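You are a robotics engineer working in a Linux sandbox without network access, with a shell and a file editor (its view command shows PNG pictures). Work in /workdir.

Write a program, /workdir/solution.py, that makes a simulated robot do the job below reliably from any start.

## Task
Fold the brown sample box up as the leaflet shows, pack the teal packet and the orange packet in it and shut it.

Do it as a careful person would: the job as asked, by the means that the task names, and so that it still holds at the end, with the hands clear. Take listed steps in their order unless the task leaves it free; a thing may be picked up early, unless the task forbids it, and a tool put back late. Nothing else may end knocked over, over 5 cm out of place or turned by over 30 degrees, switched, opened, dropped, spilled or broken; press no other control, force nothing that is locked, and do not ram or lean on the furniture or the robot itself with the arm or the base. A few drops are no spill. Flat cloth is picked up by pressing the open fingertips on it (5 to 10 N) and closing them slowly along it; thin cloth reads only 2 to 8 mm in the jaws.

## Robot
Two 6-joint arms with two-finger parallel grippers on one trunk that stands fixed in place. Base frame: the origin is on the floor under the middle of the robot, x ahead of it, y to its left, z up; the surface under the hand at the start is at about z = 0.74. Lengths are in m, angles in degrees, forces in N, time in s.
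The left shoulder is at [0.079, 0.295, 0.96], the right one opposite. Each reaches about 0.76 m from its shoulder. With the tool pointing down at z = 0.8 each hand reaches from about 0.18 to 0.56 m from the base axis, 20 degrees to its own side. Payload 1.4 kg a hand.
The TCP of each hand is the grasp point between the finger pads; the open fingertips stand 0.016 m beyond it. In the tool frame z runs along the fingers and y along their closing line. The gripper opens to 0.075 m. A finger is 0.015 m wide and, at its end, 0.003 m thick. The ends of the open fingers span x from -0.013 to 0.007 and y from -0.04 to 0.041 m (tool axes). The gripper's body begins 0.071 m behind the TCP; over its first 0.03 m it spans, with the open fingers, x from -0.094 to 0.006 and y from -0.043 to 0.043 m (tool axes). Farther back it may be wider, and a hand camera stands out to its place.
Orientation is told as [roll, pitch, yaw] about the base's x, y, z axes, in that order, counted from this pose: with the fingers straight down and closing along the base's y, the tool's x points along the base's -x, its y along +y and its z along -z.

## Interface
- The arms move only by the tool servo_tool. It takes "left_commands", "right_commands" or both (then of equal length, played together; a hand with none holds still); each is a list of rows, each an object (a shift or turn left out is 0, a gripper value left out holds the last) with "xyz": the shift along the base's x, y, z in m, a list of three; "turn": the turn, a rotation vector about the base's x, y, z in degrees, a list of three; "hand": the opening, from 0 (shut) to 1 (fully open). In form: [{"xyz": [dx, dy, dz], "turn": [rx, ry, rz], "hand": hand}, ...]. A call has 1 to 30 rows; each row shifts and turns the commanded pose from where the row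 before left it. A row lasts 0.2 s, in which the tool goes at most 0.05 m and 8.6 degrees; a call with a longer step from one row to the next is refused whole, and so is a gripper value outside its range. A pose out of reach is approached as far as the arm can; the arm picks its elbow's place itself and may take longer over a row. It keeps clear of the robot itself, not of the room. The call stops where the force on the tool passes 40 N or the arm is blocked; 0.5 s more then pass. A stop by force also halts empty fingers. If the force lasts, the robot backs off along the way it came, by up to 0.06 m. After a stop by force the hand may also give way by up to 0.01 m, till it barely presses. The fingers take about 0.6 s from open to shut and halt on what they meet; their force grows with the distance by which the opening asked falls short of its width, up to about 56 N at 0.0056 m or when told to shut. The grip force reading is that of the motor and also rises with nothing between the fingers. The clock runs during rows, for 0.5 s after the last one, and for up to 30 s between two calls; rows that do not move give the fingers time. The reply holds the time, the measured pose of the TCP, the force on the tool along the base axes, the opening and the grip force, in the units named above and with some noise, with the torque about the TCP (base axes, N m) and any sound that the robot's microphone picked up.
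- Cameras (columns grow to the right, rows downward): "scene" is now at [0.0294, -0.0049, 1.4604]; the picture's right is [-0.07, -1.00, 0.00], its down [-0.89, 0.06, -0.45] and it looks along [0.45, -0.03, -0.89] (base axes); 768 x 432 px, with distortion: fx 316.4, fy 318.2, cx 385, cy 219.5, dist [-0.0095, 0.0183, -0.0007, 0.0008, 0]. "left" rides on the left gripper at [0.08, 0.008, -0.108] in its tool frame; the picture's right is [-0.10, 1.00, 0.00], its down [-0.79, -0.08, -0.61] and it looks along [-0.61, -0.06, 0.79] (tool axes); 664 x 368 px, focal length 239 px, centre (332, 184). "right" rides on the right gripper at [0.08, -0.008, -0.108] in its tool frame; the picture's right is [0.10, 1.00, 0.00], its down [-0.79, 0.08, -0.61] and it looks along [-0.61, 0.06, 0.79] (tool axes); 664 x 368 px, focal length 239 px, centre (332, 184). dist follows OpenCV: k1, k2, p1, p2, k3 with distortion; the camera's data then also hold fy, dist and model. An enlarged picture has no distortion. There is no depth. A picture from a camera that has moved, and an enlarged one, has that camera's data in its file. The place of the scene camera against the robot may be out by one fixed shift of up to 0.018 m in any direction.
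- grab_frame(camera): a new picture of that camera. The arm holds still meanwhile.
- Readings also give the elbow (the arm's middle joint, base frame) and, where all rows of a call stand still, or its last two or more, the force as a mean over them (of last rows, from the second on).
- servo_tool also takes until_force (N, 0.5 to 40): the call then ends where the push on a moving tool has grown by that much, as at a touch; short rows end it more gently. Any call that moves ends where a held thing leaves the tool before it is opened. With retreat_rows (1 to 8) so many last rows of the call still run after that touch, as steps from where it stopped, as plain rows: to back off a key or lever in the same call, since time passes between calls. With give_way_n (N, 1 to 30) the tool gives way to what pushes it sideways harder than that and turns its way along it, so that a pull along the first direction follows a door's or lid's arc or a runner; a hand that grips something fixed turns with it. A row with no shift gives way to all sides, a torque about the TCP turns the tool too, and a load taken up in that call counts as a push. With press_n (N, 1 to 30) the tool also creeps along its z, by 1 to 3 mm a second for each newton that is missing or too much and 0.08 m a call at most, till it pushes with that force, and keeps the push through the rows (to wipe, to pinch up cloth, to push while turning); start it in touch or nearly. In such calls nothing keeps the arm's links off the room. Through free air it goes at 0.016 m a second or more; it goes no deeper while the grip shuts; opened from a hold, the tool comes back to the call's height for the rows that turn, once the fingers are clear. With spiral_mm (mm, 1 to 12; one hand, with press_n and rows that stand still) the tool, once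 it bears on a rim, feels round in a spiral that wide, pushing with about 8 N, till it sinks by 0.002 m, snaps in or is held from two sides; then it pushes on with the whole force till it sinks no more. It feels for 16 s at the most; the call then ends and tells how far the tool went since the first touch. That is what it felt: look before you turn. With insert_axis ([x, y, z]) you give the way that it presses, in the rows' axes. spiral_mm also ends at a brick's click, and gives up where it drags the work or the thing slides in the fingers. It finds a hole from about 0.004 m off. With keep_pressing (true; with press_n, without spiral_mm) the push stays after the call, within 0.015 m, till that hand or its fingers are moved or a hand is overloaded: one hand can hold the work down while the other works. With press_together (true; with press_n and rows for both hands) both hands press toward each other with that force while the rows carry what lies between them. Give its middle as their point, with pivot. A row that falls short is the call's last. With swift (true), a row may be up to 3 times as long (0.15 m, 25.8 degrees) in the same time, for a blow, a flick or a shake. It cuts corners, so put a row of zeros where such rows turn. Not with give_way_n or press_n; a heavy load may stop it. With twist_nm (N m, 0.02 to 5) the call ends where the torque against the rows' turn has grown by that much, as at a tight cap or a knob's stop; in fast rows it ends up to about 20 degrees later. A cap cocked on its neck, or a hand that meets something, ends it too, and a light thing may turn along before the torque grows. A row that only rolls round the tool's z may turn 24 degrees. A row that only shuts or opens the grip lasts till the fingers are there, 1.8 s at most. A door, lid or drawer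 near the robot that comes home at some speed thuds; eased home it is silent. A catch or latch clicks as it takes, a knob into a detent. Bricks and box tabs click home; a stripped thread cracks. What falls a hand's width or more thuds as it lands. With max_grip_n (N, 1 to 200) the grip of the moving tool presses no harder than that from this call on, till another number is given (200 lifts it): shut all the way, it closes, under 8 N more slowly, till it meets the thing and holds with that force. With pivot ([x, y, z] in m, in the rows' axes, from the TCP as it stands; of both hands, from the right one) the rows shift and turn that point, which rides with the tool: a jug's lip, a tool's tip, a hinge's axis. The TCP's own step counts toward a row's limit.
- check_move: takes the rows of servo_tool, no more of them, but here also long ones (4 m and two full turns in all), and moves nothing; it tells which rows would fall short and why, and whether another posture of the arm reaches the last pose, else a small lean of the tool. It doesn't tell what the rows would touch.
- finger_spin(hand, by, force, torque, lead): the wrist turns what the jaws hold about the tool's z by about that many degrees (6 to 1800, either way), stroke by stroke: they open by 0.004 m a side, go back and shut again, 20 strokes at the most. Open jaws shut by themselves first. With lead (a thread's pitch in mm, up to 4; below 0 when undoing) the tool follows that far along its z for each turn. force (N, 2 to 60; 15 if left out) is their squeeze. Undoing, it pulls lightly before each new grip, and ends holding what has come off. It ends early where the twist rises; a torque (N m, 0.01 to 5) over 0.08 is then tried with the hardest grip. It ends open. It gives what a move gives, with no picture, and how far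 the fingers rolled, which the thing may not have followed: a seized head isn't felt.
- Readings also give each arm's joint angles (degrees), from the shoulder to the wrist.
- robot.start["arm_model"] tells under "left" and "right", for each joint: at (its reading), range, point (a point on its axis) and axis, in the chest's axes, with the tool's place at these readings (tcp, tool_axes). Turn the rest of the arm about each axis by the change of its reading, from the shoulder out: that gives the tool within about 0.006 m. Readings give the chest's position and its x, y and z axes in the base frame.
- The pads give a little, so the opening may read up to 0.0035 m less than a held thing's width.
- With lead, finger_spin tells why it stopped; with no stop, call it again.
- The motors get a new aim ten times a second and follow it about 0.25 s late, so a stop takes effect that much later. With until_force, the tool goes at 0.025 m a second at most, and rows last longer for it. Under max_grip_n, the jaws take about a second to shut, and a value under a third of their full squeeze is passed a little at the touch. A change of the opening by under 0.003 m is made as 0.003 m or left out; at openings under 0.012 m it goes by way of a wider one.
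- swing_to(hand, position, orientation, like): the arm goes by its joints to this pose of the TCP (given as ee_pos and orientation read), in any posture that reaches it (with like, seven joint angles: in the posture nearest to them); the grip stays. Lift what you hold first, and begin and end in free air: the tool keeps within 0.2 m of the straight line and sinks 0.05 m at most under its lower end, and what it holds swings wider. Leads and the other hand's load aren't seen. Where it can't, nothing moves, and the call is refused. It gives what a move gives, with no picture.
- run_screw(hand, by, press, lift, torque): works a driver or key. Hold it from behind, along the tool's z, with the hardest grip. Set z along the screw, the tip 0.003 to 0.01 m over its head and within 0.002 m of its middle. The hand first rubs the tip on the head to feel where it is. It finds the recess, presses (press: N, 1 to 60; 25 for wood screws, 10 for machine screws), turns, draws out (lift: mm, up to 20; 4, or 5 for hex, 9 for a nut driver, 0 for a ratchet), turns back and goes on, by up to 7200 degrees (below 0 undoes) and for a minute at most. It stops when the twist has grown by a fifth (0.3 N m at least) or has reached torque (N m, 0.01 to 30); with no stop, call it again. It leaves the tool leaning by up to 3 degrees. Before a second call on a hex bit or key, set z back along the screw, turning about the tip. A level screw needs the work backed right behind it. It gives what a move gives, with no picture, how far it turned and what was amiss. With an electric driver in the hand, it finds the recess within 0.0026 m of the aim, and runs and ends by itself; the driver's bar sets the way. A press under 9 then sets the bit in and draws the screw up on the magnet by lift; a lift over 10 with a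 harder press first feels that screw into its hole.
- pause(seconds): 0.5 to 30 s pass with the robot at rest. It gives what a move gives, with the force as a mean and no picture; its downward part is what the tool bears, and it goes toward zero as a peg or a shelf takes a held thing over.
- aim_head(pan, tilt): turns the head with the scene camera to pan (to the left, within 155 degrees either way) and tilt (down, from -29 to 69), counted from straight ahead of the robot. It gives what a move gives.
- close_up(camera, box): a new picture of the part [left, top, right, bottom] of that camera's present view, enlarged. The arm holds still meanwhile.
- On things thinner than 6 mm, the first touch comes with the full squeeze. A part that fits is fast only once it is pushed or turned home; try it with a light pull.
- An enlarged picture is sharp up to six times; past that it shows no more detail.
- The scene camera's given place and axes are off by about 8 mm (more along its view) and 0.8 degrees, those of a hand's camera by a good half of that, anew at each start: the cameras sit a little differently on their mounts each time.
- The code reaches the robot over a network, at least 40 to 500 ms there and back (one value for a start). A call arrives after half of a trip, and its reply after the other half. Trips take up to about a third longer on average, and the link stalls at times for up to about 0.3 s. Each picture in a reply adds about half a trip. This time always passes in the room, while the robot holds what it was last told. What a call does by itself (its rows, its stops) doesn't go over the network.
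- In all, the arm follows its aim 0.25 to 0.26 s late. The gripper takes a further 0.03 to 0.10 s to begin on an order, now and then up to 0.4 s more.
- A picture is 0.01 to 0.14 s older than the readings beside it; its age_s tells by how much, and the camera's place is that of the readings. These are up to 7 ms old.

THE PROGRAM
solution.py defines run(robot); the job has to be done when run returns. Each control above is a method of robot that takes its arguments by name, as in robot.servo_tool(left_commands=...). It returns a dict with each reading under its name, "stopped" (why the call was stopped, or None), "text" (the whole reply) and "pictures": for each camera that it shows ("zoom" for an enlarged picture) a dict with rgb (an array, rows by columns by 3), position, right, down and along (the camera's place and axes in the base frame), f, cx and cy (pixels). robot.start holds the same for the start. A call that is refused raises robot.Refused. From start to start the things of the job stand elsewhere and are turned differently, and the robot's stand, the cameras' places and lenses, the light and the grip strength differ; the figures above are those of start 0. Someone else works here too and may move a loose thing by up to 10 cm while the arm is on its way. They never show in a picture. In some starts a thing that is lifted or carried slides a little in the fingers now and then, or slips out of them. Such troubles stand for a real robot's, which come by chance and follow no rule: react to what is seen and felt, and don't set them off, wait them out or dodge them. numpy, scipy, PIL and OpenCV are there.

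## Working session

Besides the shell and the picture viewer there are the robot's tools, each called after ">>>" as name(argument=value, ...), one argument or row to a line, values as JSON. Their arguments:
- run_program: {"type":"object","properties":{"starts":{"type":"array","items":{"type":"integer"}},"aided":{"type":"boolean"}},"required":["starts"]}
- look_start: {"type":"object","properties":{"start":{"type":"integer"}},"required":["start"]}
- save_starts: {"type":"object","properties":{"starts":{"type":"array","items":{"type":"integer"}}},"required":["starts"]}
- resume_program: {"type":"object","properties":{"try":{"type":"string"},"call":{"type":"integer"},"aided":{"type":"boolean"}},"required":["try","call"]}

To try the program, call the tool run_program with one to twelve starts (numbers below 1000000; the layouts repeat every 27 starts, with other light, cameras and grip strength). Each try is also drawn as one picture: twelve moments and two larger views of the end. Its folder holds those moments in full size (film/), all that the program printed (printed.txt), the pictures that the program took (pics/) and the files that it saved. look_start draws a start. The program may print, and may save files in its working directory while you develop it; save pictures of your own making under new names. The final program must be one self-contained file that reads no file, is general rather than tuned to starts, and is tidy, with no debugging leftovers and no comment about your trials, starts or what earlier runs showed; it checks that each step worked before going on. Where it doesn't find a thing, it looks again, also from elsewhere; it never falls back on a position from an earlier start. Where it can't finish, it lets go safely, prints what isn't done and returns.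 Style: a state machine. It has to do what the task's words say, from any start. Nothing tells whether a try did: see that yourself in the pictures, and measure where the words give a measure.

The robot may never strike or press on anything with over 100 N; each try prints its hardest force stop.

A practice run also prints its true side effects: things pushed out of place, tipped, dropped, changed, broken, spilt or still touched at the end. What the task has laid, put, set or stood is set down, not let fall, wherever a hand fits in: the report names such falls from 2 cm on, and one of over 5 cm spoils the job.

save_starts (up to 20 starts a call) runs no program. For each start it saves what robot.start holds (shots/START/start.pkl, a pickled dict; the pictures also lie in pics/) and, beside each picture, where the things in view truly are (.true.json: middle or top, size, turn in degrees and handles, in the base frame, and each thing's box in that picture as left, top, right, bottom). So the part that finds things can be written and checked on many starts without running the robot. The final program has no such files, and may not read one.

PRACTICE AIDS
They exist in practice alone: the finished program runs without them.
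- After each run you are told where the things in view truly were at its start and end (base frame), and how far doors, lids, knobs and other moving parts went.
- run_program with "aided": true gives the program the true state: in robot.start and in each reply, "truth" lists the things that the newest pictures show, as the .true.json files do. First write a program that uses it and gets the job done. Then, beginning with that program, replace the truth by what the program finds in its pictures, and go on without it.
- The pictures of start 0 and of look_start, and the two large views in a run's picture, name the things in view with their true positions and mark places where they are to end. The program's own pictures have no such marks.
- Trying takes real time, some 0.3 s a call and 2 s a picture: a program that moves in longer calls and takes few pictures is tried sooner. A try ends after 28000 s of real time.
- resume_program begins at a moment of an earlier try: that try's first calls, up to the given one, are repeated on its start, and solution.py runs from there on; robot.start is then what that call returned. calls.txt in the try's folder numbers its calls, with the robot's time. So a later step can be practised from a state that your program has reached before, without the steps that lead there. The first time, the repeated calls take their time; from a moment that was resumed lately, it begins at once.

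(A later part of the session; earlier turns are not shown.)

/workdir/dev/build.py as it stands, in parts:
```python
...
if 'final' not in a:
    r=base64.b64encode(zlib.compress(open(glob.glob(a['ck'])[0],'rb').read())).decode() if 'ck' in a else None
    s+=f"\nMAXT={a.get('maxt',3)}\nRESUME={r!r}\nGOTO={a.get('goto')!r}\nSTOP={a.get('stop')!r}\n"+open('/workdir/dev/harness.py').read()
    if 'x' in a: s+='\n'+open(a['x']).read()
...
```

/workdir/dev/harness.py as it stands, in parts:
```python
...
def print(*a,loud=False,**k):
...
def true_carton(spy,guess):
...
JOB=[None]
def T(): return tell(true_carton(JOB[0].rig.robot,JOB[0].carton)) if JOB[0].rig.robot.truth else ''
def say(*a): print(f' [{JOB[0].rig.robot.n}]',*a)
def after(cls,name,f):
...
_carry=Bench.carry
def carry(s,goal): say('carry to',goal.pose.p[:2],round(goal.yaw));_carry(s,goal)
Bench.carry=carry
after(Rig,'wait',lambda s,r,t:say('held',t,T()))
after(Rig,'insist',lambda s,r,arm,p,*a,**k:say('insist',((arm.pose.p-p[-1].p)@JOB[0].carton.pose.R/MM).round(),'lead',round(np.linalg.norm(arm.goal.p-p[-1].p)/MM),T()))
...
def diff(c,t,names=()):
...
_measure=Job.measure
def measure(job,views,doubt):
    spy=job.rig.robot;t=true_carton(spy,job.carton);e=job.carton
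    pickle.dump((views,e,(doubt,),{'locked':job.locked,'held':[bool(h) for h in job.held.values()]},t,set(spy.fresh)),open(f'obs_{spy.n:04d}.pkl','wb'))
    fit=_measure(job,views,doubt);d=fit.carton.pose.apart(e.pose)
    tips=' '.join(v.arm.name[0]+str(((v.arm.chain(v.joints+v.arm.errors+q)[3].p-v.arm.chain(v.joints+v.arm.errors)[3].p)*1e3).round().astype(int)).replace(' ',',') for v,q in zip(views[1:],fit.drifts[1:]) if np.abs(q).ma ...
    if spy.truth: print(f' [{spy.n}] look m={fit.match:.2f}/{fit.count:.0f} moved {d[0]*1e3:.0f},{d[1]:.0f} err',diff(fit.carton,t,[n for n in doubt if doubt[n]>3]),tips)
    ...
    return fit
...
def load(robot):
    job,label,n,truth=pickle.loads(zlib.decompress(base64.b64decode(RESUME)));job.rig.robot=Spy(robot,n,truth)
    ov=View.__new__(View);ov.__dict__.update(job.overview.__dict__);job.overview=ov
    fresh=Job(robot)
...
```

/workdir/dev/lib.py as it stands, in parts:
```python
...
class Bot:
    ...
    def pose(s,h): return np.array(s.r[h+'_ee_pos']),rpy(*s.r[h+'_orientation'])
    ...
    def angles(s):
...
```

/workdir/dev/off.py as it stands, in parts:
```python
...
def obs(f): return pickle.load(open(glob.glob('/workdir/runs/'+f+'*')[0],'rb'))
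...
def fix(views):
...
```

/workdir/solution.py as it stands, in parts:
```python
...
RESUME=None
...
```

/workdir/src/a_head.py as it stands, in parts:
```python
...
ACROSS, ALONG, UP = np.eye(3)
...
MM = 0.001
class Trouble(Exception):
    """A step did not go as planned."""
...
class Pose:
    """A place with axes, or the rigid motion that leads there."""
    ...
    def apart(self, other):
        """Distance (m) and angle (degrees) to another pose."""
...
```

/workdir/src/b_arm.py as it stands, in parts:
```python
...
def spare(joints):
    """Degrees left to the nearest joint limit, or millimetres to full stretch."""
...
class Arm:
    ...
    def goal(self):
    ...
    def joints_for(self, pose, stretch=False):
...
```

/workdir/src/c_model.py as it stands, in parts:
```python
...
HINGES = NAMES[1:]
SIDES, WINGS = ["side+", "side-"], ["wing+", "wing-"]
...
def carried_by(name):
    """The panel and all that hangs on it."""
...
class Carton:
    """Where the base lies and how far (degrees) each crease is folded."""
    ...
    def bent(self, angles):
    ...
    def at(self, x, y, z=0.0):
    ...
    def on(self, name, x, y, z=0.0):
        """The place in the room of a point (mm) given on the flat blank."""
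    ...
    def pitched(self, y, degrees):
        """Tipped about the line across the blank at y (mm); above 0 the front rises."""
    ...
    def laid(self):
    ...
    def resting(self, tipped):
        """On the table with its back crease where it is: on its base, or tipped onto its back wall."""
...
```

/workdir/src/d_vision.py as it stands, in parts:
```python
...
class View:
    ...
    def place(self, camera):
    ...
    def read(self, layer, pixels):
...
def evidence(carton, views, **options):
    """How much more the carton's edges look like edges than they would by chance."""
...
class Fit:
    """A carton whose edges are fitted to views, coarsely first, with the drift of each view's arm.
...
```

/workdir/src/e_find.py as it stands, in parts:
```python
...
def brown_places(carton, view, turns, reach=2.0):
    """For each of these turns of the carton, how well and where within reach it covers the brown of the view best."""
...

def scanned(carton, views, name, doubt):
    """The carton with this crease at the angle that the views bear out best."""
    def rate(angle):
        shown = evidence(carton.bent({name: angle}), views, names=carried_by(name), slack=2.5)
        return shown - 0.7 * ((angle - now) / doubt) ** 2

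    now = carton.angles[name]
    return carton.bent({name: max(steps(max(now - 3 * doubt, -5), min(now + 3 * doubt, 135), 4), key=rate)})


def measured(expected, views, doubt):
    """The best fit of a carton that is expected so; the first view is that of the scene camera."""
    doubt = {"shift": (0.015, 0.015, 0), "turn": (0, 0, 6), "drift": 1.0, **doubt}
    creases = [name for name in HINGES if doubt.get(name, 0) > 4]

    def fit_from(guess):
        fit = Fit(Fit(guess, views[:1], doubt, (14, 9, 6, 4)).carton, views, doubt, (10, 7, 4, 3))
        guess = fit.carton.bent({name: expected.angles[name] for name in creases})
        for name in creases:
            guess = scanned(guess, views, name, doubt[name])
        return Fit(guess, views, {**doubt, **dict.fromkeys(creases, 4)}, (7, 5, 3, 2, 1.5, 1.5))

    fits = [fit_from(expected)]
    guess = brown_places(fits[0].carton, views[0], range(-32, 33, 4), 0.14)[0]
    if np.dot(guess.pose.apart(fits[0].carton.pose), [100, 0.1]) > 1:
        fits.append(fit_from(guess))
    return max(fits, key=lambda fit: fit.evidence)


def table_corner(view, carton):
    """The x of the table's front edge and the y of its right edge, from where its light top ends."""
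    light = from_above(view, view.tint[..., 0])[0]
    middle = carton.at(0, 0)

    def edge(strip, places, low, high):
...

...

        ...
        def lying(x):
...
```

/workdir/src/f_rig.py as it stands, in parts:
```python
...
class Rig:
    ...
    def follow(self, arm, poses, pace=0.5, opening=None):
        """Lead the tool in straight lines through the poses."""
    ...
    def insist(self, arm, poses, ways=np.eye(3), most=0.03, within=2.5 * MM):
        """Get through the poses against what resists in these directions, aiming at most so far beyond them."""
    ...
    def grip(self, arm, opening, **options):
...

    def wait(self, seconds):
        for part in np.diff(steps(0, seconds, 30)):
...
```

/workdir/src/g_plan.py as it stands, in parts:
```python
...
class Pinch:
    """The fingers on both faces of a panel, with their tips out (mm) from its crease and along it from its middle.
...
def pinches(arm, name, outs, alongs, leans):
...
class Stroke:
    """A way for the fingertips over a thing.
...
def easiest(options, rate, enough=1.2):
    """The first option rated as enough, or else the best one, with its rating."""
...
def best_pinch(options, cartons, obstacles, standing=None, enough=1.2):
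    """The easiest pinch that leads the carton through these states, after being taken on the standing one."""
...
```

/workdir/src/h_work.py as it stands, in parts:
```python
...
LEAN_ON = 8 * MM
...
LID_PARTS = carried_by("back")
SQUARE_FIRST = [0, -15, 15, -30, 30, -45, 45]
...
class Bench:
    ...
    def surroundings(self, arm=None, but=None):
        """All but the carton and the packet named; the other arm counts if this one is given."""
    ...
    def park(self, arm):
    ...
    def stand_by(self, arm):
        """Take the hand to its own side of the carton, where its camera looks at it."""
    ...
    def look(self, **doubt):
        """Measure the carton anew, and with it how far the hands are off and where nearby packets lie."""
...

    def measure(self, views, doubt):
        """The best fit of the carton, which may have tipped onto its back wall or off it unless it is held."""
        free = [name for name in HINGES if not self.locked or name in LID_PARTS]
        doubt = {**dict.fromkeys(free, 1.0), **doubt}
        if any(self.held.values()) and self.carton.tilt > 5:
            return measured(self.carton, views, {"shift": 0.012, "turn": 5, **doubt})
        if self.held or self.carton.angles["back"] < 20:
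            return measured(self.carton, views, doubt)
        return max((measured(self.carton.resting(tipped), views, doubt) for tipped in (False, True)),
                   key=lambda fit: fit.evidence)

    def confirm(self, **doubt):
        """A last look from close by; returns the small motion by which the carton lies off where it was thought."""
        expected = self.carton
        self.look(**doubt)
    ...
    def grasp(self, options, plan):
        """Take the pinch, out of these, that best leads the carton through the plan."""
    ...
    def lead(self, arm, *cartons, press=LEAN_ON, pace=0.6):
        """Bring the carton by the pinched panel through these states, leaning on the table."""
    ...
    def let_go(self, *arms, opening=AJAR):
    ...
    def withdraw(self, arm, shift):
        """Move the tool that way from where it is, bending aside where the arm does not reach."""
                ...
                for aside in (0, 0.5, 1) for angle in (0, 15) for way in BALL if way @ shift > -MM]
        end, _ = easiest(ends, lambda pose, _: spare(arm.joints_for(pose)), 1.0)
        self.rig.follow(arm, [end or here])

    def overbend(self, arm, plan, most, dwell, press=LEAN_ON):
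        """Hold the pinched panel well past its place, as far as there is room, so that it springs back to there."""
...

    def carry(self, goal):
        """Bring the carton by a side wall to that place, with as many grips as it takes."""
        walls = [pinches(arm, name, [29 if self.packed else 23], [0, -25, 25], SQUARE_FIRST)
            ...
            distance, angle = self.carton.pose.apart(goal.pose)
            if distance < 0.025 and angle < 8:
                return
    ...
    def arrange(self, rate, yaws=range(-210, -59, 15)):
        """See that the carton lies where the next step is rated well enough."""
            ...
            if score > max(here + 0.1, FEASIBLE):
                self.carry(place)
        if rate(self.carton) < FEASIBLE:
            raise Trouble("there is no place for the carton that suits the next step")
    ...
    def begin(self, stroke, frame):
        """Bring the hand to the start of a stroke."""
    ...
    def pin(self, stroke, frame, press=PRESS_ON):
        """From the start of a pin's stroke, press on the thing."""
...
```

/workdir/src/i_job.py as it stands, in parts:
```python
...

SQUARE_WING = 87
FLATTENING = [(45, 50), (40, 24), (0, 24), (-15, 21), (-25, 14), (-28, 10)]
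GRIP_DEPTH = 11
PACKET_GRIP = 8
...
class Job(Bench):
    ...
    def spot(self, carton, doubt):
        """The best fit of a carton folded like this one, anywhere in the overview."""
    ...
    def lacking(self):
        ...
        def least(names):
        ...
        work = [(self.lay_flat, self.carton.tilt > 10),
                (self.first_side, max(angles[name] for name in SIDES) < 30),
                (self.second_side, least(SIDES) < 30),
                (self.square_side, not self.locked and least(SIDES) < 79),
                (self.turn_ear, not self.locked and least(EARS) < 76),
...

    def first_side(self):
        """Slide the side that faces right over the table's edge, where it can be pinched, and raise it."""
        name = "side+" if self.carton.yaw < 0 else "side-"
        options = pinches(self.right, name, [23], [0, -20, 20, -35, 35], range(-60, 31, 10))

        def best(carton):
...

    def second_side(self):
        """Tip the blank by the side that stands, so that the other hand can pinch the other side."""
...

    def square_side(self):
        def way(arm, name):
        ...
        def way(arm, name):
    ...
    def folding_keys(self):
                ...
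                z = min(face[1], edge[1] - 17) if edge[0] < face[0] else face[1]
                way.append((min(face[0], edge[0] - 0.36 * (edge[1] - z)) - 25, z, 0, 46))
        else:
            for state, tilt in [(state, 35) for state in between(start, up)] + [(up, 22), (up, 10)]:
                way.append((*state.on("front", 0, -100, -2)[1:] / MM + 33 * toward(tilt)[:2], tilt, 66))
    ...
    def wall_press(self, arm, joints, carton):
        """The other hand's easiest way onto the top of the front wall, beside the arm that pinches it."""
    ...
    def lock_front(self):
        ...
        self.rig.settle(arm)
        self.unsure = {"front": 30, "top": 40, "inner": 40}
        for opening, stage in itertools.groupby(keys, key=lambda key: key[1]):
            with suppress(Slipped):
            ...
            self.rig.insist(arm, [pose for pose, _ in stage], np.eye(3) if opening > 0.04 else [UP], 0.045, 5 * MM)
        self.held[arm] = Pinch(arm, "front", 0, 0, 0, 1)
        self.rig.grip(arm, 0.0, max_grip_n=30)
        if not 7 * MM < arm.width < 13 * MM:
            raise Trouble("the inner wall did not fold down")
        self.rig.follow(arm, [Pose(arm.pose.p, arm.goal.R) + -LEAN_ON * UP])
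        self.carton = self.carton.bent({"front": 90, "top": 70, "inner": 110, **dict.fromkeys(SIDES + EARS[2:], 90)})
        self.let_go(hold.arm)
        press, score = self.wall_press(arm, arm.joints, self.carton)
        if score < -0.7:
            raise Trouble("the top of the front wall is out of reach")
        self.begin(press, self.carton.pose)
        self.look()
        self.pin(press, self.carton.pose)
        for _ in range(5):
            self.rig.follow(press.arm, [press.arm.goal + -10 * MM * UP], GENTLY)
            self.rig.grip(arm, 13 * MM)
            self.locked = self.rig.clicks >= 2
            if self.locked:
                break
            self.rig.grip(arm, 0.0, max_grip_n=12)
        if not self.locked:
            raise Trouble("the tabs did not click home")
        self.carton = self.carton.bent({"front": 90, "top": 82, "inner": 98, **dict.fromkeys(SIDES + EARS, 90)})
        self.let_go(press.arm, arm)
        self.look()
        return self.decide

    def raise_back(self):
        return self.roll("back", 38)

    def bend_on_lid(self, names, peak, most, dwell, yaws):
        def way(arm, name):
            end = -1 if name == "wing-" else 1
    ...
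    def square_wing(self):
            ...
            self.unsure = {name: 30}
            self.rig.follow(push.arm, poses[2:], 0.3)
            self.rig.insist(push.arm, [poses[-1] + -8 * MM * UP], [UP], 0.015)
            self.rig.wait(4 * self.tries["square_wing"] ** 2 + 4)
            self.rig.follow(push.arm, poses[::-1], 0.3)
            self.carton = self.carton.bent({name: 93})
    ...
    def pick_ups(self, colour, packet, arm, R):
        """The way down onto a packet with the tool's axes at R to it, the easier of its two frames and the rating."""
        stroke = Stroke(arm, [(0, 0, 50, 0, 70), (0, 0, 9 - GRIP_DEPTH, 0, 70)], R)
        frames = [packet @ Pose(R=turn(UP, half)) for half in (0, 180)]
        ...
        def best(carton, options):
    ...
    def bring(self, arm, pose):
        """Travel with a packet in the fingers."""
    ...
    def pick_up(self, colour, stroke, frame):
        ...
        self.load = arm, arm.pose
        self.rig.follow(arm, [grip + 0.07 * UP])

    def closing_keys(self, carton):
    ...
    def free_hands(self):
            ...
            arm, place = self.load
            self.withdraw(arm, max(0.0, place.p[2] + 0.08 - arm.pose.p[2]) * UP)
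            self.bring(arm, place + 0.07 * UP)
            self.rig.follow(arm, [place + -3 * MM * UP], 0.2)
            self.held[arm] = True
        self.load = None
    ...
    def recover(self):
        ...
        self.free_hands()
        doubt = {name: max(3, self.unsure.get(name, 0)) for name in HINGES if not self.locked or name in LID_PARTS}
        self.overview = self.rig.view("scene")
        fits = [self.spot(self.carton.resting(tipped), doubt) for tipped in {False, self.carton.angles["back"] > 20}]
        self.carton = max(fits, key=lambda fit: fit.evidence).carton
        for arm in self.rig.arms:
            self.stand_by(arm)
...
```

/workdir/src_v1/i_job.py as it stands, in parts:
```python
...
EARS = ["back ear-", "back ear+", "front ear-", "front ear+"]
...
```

View /workdir/runs/072_start4/film.png

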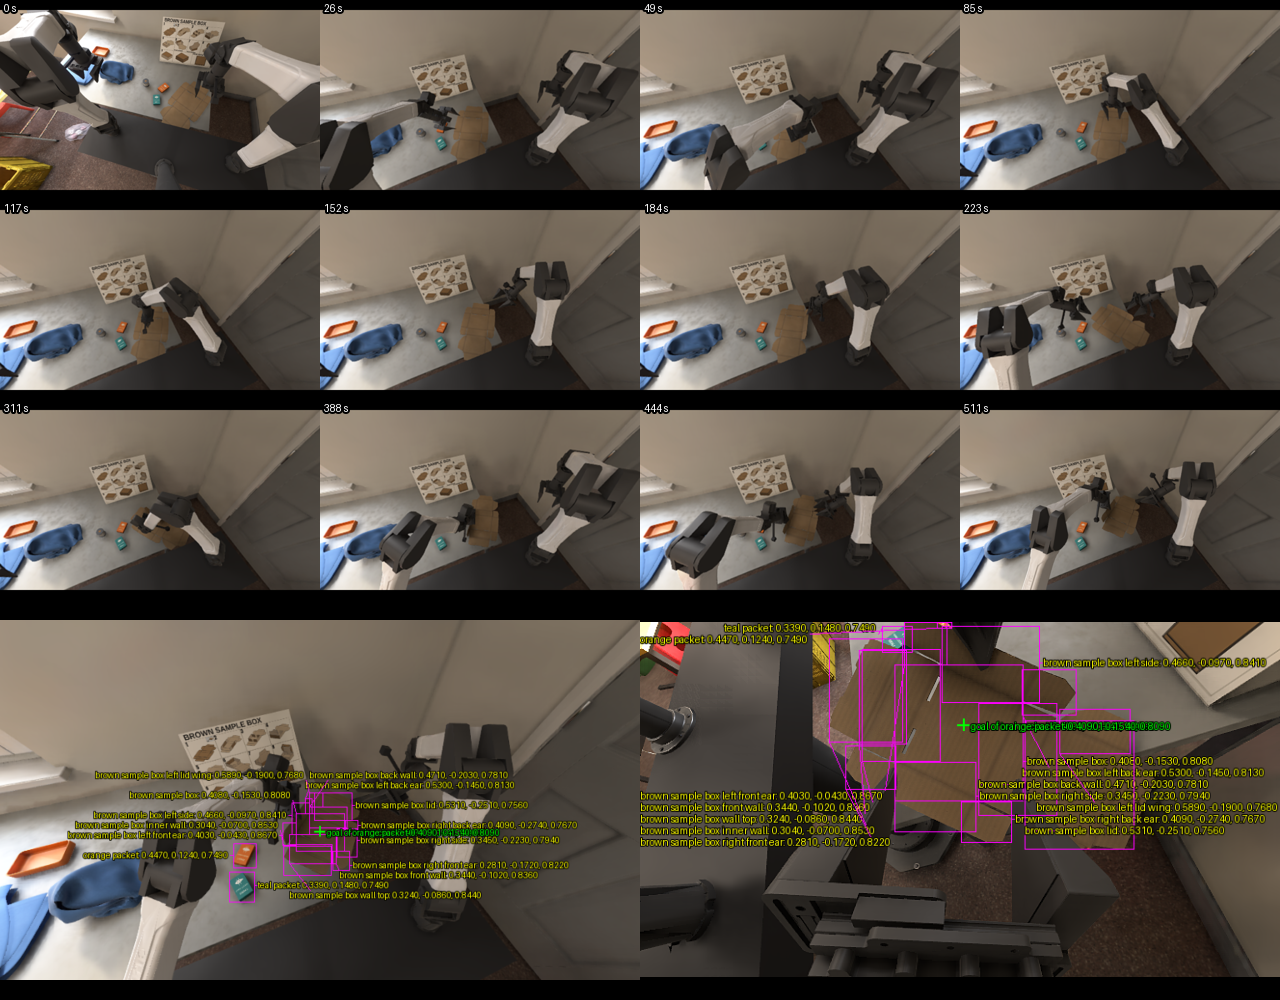

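```bash
cd /workdir; python3 - <<'EOF'
p='src/e_find.py';s=open(p).read()
a=s.index("def scanned(");b=s.index("def table_corner")
s=s[:a]+'''def scanned(carton, views, name, doubt):
    """The carton with this crease at the angle that the views bear out best; other doubtful ones have no say."""
    loose = [other for other in carried_by(name)[1:] if doubt.get(other, 0) > 20]
    names = [other for other in carried_by(name) if not any(other in carried_by(one) for one in loose)]

    def rate(angle):
        shown = evidence(carton.bent({name: angle}), views, names=names, slack=2.5)
        return shown - min(0.7 * ((angle - carton.angles[name]) / doubt[name]) ** 2, 3.0)

    return carton.bent({name: max(range(-48 if name == "inner" else -8, 117, 4), key=rate)})


def measured(expected, views, doubt):
    """The best fit of a carton that is expected so; the first view is that of the scene camera."""
    doubt = {"shift": (0.015, 0.015, 0), "turn": (0, 0, 6), "drift": 1.0, **doubt}
    creases = [name for name in HINGES if doubt.get(name, 0) > 4 and name != "top"]

    def fit_from(guess):
        fit = Fit(Fit(guess, views[:1], doubt, (14, 9, 6, 4)).carton, views, doubt, (10, 7, 4, 3))
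        guess = Carton(fit.carton.pose, expected.angles)
        for name in creases:
            guess = scanned(guess, views, name, doubt)
        return Fit(guess, views, {**doubt, **dict.fromkeys(creases, 4)}, (7, 5, 3, 2, 1.5, 1.5))

    fits = [fit_from(expected)]
    guess = brown_places(fits[0].carton, views[0], range(-32, 33, 4), 0.14)[0]
    if np.dot(guess.pose.apart(fits[0].carton.pose), [100, 0.1]) > 1:
        fits.append(fit_from(guess))
    return max(fits, key=lambda fit: fit.evidence)


'''+s[b:]
open(p,'w').write(s)

p='src/h_work.py';s=open(p).read()
a=s.index("    def measure(");b=s.index("    def confirm(")
s=s[:a]+'''    def measure(self, views, doubt):
        """The best fit of the carton, which may have tipped onto its back wall or off it unless it is held."""
        if any(self.held.values()) and self.carton.tilt > 5:
            return measured(self.carton, views, {"shift": 0.012, "turn": 5, **doubt})
        creeping = {name: 1.0 for name in ("back", "lid") if self.carton.angles[name] > 20}
        guesses = [self.carton] if self.held else self.postures()
        return max((measured(guess, views, {**creeping, **doubt} if guess.tilt < 5 else {**doubt, "back": 0})
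                    for guess in guesses), key=lambda fit: fit.evidence)

    def postures(self):
        """The ways in which the carton can rest by itself."""
        return [self.carton.resting(tipped) for tipped in {False, 20 < self.carton.angles["back"] < 70}]

'''+s[b:]
s=s.replace('''        end, _ = easiest(ends, lambda pose, _: spare(arm.joints_for(pose)), 1.0)
        self.rig.follow(arm, [end or here])
''','''        end, _ = easiest(ends, lambda pose, _: spare(arm.joints_for(pose)), 3.0)
        self.rig.follow(arm, [end or here])
''')
s=s.replace('''    def carry(self, goal):
        """Bring the carton by a side wall to that place, with as many grips as it takes."""''','''    def carry(self, goal, suits=lambda carton: False):
        """Bring the carton by a side wall to that place, or to one that suits, with as many grips as it takes."""''')
s=s.replace("if distance < 0.025 and angle < 8:","if distance < 0.025 and angle < 8 or suits(self.carton):")
s=s.replace("                self.carry(place)\n","                self.carry(place, lambda carton: rate(carton) >= wanted)\n")
open(p,'w').write(s)

p='src/f_rig.py';s=open(p).read()
s=s.replace('''    def wait(self, seconds):''','''    def squeeze(self, arm, opening, force):
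        """Close the fingers on something that gives, till they have come to rest."""
        self.grip(arm, opening, max_grip_n=force)
        for _ in range(6):
            before = arm.width
            self.wait(1)
            if before - arm.width < 0.3 * MM:
                break

    def wait(self, seconds):''')
open(p,'w').write(s)

p='src/i_job.py';s=open(p).read()
s=s.replace("FLATTENING = [(45, 50), (40, 24), (0, 24), (-15, 21), (-25, 14), (-28, 10)]","FLATTENING = [(45, 50), (40, 25), (18, 25), (3, 25), (-8, 24), (-16, 21), (-22, 16), (-25, 10)]")
s=s.replace('''            self.rig.follow(push.arm, poses[2:], 0.3)
            self.rig.insist(push.arm, [poses[-1] + -8 * MM * UP], [UP], 0.015)
            self.rig.wait(4 * self.tries["square_wing"] ** 2 + 4)
''','''            self.rig.insist(push.arm, [*poses[2:], poses[-1] + -5 * MM * UP], most=0.05, within=3.5 * MM)
            self.rig.wait(min(8 * self.tries["square_wing"], 60))
''')
s=s.replace('''                (self.first_side, max(angles[name] for name in SIDES) < 30),
''','''                (self.first_side, angles[self.right_side()] < 30 and abs(abs(self.carton.yaw) - 90) < 50),
''')
s=s.replace('''    def first_side(self):
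        """Slide the side that faces right over the table's edge, where it can be pinched, and raise it."""
        name = "side+" if self.carton.yaw < 0 else "side-"
''','''    def right_side(self):
        return "side+" if self.carton.yaw < 0 else "side-"

    def first_side(self):
        """Slide the side that faces right over the table's edge, where it can be pinched, and raise it."""
        name = self.right_side()
''')
a=s.index("    def second_side(");b=s.index("    def square_side(")
s=s[:a]+'''    def turn_round(self):
        """Turn a blank whose lid points at the robot, by the side that stands."""
        if self.carton.angles["side-"] < 70:
            return self.square_side
        if self.carton.yaw > 0:
            self.carry(Carton.lying(0.44, self.corner[1] + 0.14, 175))
        self.carry(Carton.lying(0.41, self.corner[1] + 0.07, -100))
        return self.decide

    def second_side(self):
        """Tip the blank by its right side, so that the left hand can pinch the other side."""
        holds = pinches(self.right, "side+", [23], [0], SQUARE_FIRST)
        grips = pinches(self.left, "side-", [23], [0, -20, 20], range(-30, 61, 10))

        def tipping(carton):
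            return [carton, carton.pitched(262, 18).bent({"side+": carton.angles["side+"] - SAG})]

        def raising(tipped):
            flat = tipped.pitched(262, -tipped.tilt).laid()
            return [tipped.bent({"side-": 15}), flat.bent({"side-": 50}), flat.bent({"side-": 100})]

        def rate(carton):
            plan = tipping(carton)
            score = best_pinch(grips, raising(plan[-1]), self.surroundings(), plan[-1], 0.9)[1]
            score = min(score, (carton.at(0, 250)[1] - self.corner[1]) / 0.02)
            return min(score, best_pinch(holds, plan, self.surroundings(), carton, 0.9)[1]) if score > 0 else score

        self.arrange(rate, yaws=range(-120, -59, 10))
        self.lead(self.right, *self.grasp(holds, tipping(self.carton))[1:], press=0)
        self.stand_by(self.left)
        self.look(**{"side+": 4})
        plan = self.grasp(grips, raising(self.carton))
        self.let_go(self.right)
        self.park(self.right)
        self.overbend(self.left, plan, 100, 0)
        self.look(**{"side+": 6})
        return self.decide

'''+s[b:]
s=s.replace('''                (self.second_side, least(SIDES) < 30),
''','''                (self.turn_round, angles["side+"] < 30),
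                (self.second_side, angles["side-"] < 30),
''')
s=s.replace("SQUARE_WING = 87\n","SAG = 7\nSQUARE_WING = 87\n")
# folding keys
s=s.replace('''                way.append((min(face[0], edge[0] - 0.36 * (edge[1] - z)) - 25, z, 0, 46))
''','''                way.append((min(face[0], edge[0] - 0.36 * (edge[1] - z)) - 25, z, 0, 46))
            way.insert(0, (min(way[0][0], now.on("inner", 0, -164.5)[1] / MM - 39), *way[0][1:]))
''')
s=s.replace('''        self.unsure = {"front": 30, "top": 40, "inner": 40}
''','''        self.unsure = {"front": 30, "top": 25, "inner": 40}
''')
a=s.index("        self.held[arm] = Pinch(arm, \"front\"");b=s.index("    def raise_back(")
s=s[:a]+'''        self.held[arm] = Pinch(arm, "front", 0, 0, 0, 1)
        self.rig.squeeze(arm, DOUBLE_WALL, 30)
        if not 7 * MM < arm.width < 13 * MM:
            raise Trouble("the inner wall did not fold down")
        self.rig.follow(arm, [Pose(arm.pose.p, arm.goal.R) + -LEAN_ON * UP])
        self.carton = self.carton.bent({"front": 90, "top": 82, "inner": 98, **dict.fromkeys(SIDES + EARS, 90)})
        self.let_go(hold.arm)
        if self.rig.clicks < 2:
            self.press_tabs(arm)
        self.locked = True
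        self.let_go(arm)
        self.look()
        return self.decide

    def press_tabs(self, arm):
        """Press on the top of the front wall, which that arm pinches, and work its fingers till the tabs click."""
        press, score = self.wall_press(arm, arm.joints, self.carton)
        if score < -0.7:
            raise Trouble("the top of the front wall is out of reach")
        self.begin(press, self.carton.pose)
        self.look()
        self.unsure = {"front": 30, "top": 25, "inner": 40}
        for depth in (10, 20, 32):
            self.pin(press, self.carton.pose, depth * MM)
            for opening in (DOUBLE_WALL + 3.5 * MM, DOUBLE_WALL, 0.0):
                if self.rig.clicks < 2:
                    self.rig.squeeze(arm, opening, 30)
            if self.rig.clicks >= 2:
                return self.let_go(press.arm)
        raise Trouble("the tabs did not click home")

'''+s[b:]
s=s.replace("SAG = 7\n","SAG = 7\nDOUBLE_WALL = 9.5 * MM\n")
s=s.replace("stroke = Stroke(arm, [(0, 0, 50, 0, 70), (0, 0, 9 - GRIP_DEPTH, 0, 70)], R)","stroke = Stroke(arm, [(0, 0, 60, 0, 70), (0, 0, 9 - GRIP_DEPTH, 0, 70)], R)")
s=s.replace('''        self.rig.follow(arm, [grip + 0.07 * UP])
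''','''        self.withdraw(arm, 0.055 * UP)
''')
s=s.replace('''            self.withdraw(arm, max(0.0, place.p[2] + 0.08 - arm.pose.p[2]) * UP)
            self.bring(arm, place + 0.07 * UP)
            self.rig.follow(arm, [place + -3 * MM * UP], 0.2)
''','''            self.withdraw(arm, max(0.0, place.p[2] + 0.07 - arm.pose.p[2]) * UP)
            with suppress(Trouble):
                self.bring(arm, place + 0.04 * UP)
            self.withdraw(arm, (place.p[2] - 3 * MM - arm.pose.p[2]) * UP)
''')
s=s.replace('''        doubt = {name: max(3, self.unsure.get(name, 0)) for name in HINGES if not self.locked or name in LID_PARTS}
''','''        doubt = {**{name: 2 for name in (LID_PARTS if self.locked else HINGES) if self.carton.angles[name] > 20}, **self.unsure}
''')
s=s.replace('''        fits = [self.spot(self.carton.resting(tipped), doubt) for tipped in {False, self.carton.angles["back"] > 20}]
        self.carton = max(fits, key=lambda fit: fit.evidence).carton
''','''        self.carton = max((self.spot(guess, doubt) for guess in self.postures()), key=lambda fit: fit.evidence).carton
''')
open(p,'w').write(s)

p='dev/harness.py';s=open(p).read()
s=s.replace("def carry(s,goal): say('carry to',goal.pose.p[:2],round(goal.yaw));_carry(s,goal)","def carry(s,goal,*a): say('carry to',goal.pose.p[:2],round(goal.yaw));_carry(s,goal,*a)")
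s=s.replace("after(Rig,'wait',lambda s,r,t:say('held',t,T()))","after(Rig,'wait',lambda s,r,t:t>1 and say('held',t,T()))\nafter(Rig,'squeeze',lambda s,r,arm,o,f:say('squeezed',o,arm.width,s.robot.last[arm.name+'_grip_force'],[round(true_carton(s.robot,JOB[0].carton).angles[n],1) for n in('front','top','inner')]))")
s=s.replace("job,label,n,truth=pickle.loads(zlib.decompress(base64.b64decode(RESUME)))","job,label,n,truth=pickle.loads(zlib.decompress(base64.b64decode(min(RESUME,key=lambda r:abs(r[0]-robot.start['time_s']))[1])))")
open(p,'w').write(s)
p='dev/build.py';s=open(p).read()
s=s.replace("""r=base64.b64encode(zlib.compress(open(glob.glob(a['ck'])[0],'rb').read())).decode() if 'ck' in a else None""",
"""r=[]
    for c in a['ck'].split(',') if 'ck' in a else []:
        d,n=c.split('/');d=glob.glob(f'/workdir/runs/{d}*')[0];f=glob.glob(f'{d}/ck_{int(n):04d}*')[-1]
        t=[float(l.split()[1]) for l in open(d+'/calls.txt') if l.split()[0]==n][0];print(f,t)
        r.append((t,base64.b64encode(zlib.compress(open(f,'rb').read())).decode()))""")
open(p,'w').write(s)
EOF
cat > /tmp/v.py <<'EOF'
exec(open('/workdir/dev/off.py').read())
for f,ex,d in [('072_start1/obs_0484',dict(front=90,top=82,inner=98,**{n:90 for n in SIDES+EARS}),dict(front=30,top=25,inner=40)),('072_start5/obs_0398',dict(front=49,top=0,inner=0,**{n:90 for n in SIDES+EARS}),dict(front=30,top=25,inner=40)),('072_start7/obs_0438',dict(front=44,top=0,inner=0),dict(front=30,top=25,inner=40)),('072_start5/obs_0571',{},{'wing+':8}),('072_start5/obs_0653',{'back':36,'wing+':56,'flap':0,'lid':0},{'wing-':8})]:
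    views,exp,a,k,t,fresh=obs(f);fix(views);e=exp.bent(ex)
    if e.tilt>5: e=e.resting(True)
    t0=time.time();fit=measured(e,views,d);print(f,round(time.time()-t0,1),round(fit.match,2),diff(fit.carton,t,d))
EOF
python3 /tmp/v.py
```

```text
072_start1/obs_0484 1.0 0.48 2.2 4.7 -0.0 s+=90/86 be-=90/94 f=55/53 t=75/48 i=38/66 b=8/-0 l=-5/0 fl=-3/1 w+=8/1 w-=-3/0
072_start5/obs_0398 1.0 0.47 7.7 9.9 1.3 f=97/90 t=12/78 i=88/101 b=-4/0
072_start7/obs_0438 1.0 0.56 5.8 -6.1 -1.4 be+=84/91 f=43/43 t=8/31 i=29/1
072_start5/obs_0571 0.7 0.53 7.9 9.1 1.7 w+=54/56
072_start5/obs_0653 0.6 0.54 5.6 8.8 1.2 w-=104/104
```

```bash
cd /workdir; python3 - <<'EOF'
p='src/e_find.py';s=open(p).read()
a=s.index("def scanned(");b=s.index("def measured")
s=s[:a]+'''def scanned(carton, views, name, doubt):
    """The carton with this crease at the angle that the views bear out best.

    The narrow top of the front wall is taken to be bent as much as the inner wall.
    """
    names = [name] if name == "front" and "inner" in doubt else carried_by(name)

    def bent(angle):
        return carton.bent(dict.fromkeys(["top", name] if name == "inner" else [name], angle))

    def rate(angle):
        shown = evidence(bent(angle), views, names=names, slack=2.5)
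        return shown - min(0.7 * ((angle - carton.angles[name]) / doubt[name]) ** 2, 3.0)

    return bent(max(range(-8, 117, 3), key=rate))


'''+s[b:]
s=s.replace(''' > 4 and name != "top"]''',''' > 4]''')
open(p,'w').write(s)
p='src/i_job.py';s=open(p).read()
s=s.replace('{"front": 30, "top": 25, "inner": 40}','{"front": 30, "inner": 30}')
open(p,'w').write(s)
EOF
sed -i 's/top=25,//g' /tmp/v.py; python3 /tmp/v.py | head -3;  python3 dev/build.py ck=072_start1/383,072_start5/327,072_start7/356,072_start4/97 maxt=2
```

```text
072_start1/obs_0484 1.0 0.47 1.9 4.9 -0.0 s+=90/86 be-=90/94 f=57/53 t=58/48 i=55/66 b=8/-0 l=-5/0 fl=-3/1 w+=8/1 w-=-3/0
072_start5/obs_0398 1.0 0.46 7.6 9.9 1.4 f=95/90 t=43/78 i=51/101 b=-4/0
072_start7/obs_0438 1.2 0.57 5.8 -6.0 -1.4 be+=84/91 f=46/43 t=10/31 i=17/1
/workdir/runs/072_start1/ck_0383_lock_front.pkl 830.7
/workdir/runs/072_start5/ck_0327_lock_front.pkl 730.6
/workdir/runs/072_start7/ck_0356_lock_front.pkl 711.5
/workdir/runs/072_start4/ck_0097_square_side.pkl 181.5
```

```bash
cd /workdir && ls && ls runs | tail -15 && wc -l src/*.py && nproc && free -g
```

```text
dev
last.sh
mont.py
p.sh
pics
runs
shots
solution.py
src
src_v1
start0
062_start0
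063_start0
064_start0
065_start1
065_start5
066_start5
067_start5
068_start5
069_start5
070_start5
071_start5
072_start1
072_start4
072_start5
072_start7
   109 src/a_head.py
   199 src/b_arm.py
   152 src/c_model.py
   280 src/d_vision.py
   162 src/e_find.py
   266 src/f_rig.py
   160 src/g_plan.py
   307 src/h_work.py
   667 src/i_job.py
  2302 total
2
               total        used        free      shared  buff/cache   available
Mem:               3           0           3           0           0           3
Swap:              0           0           0
```

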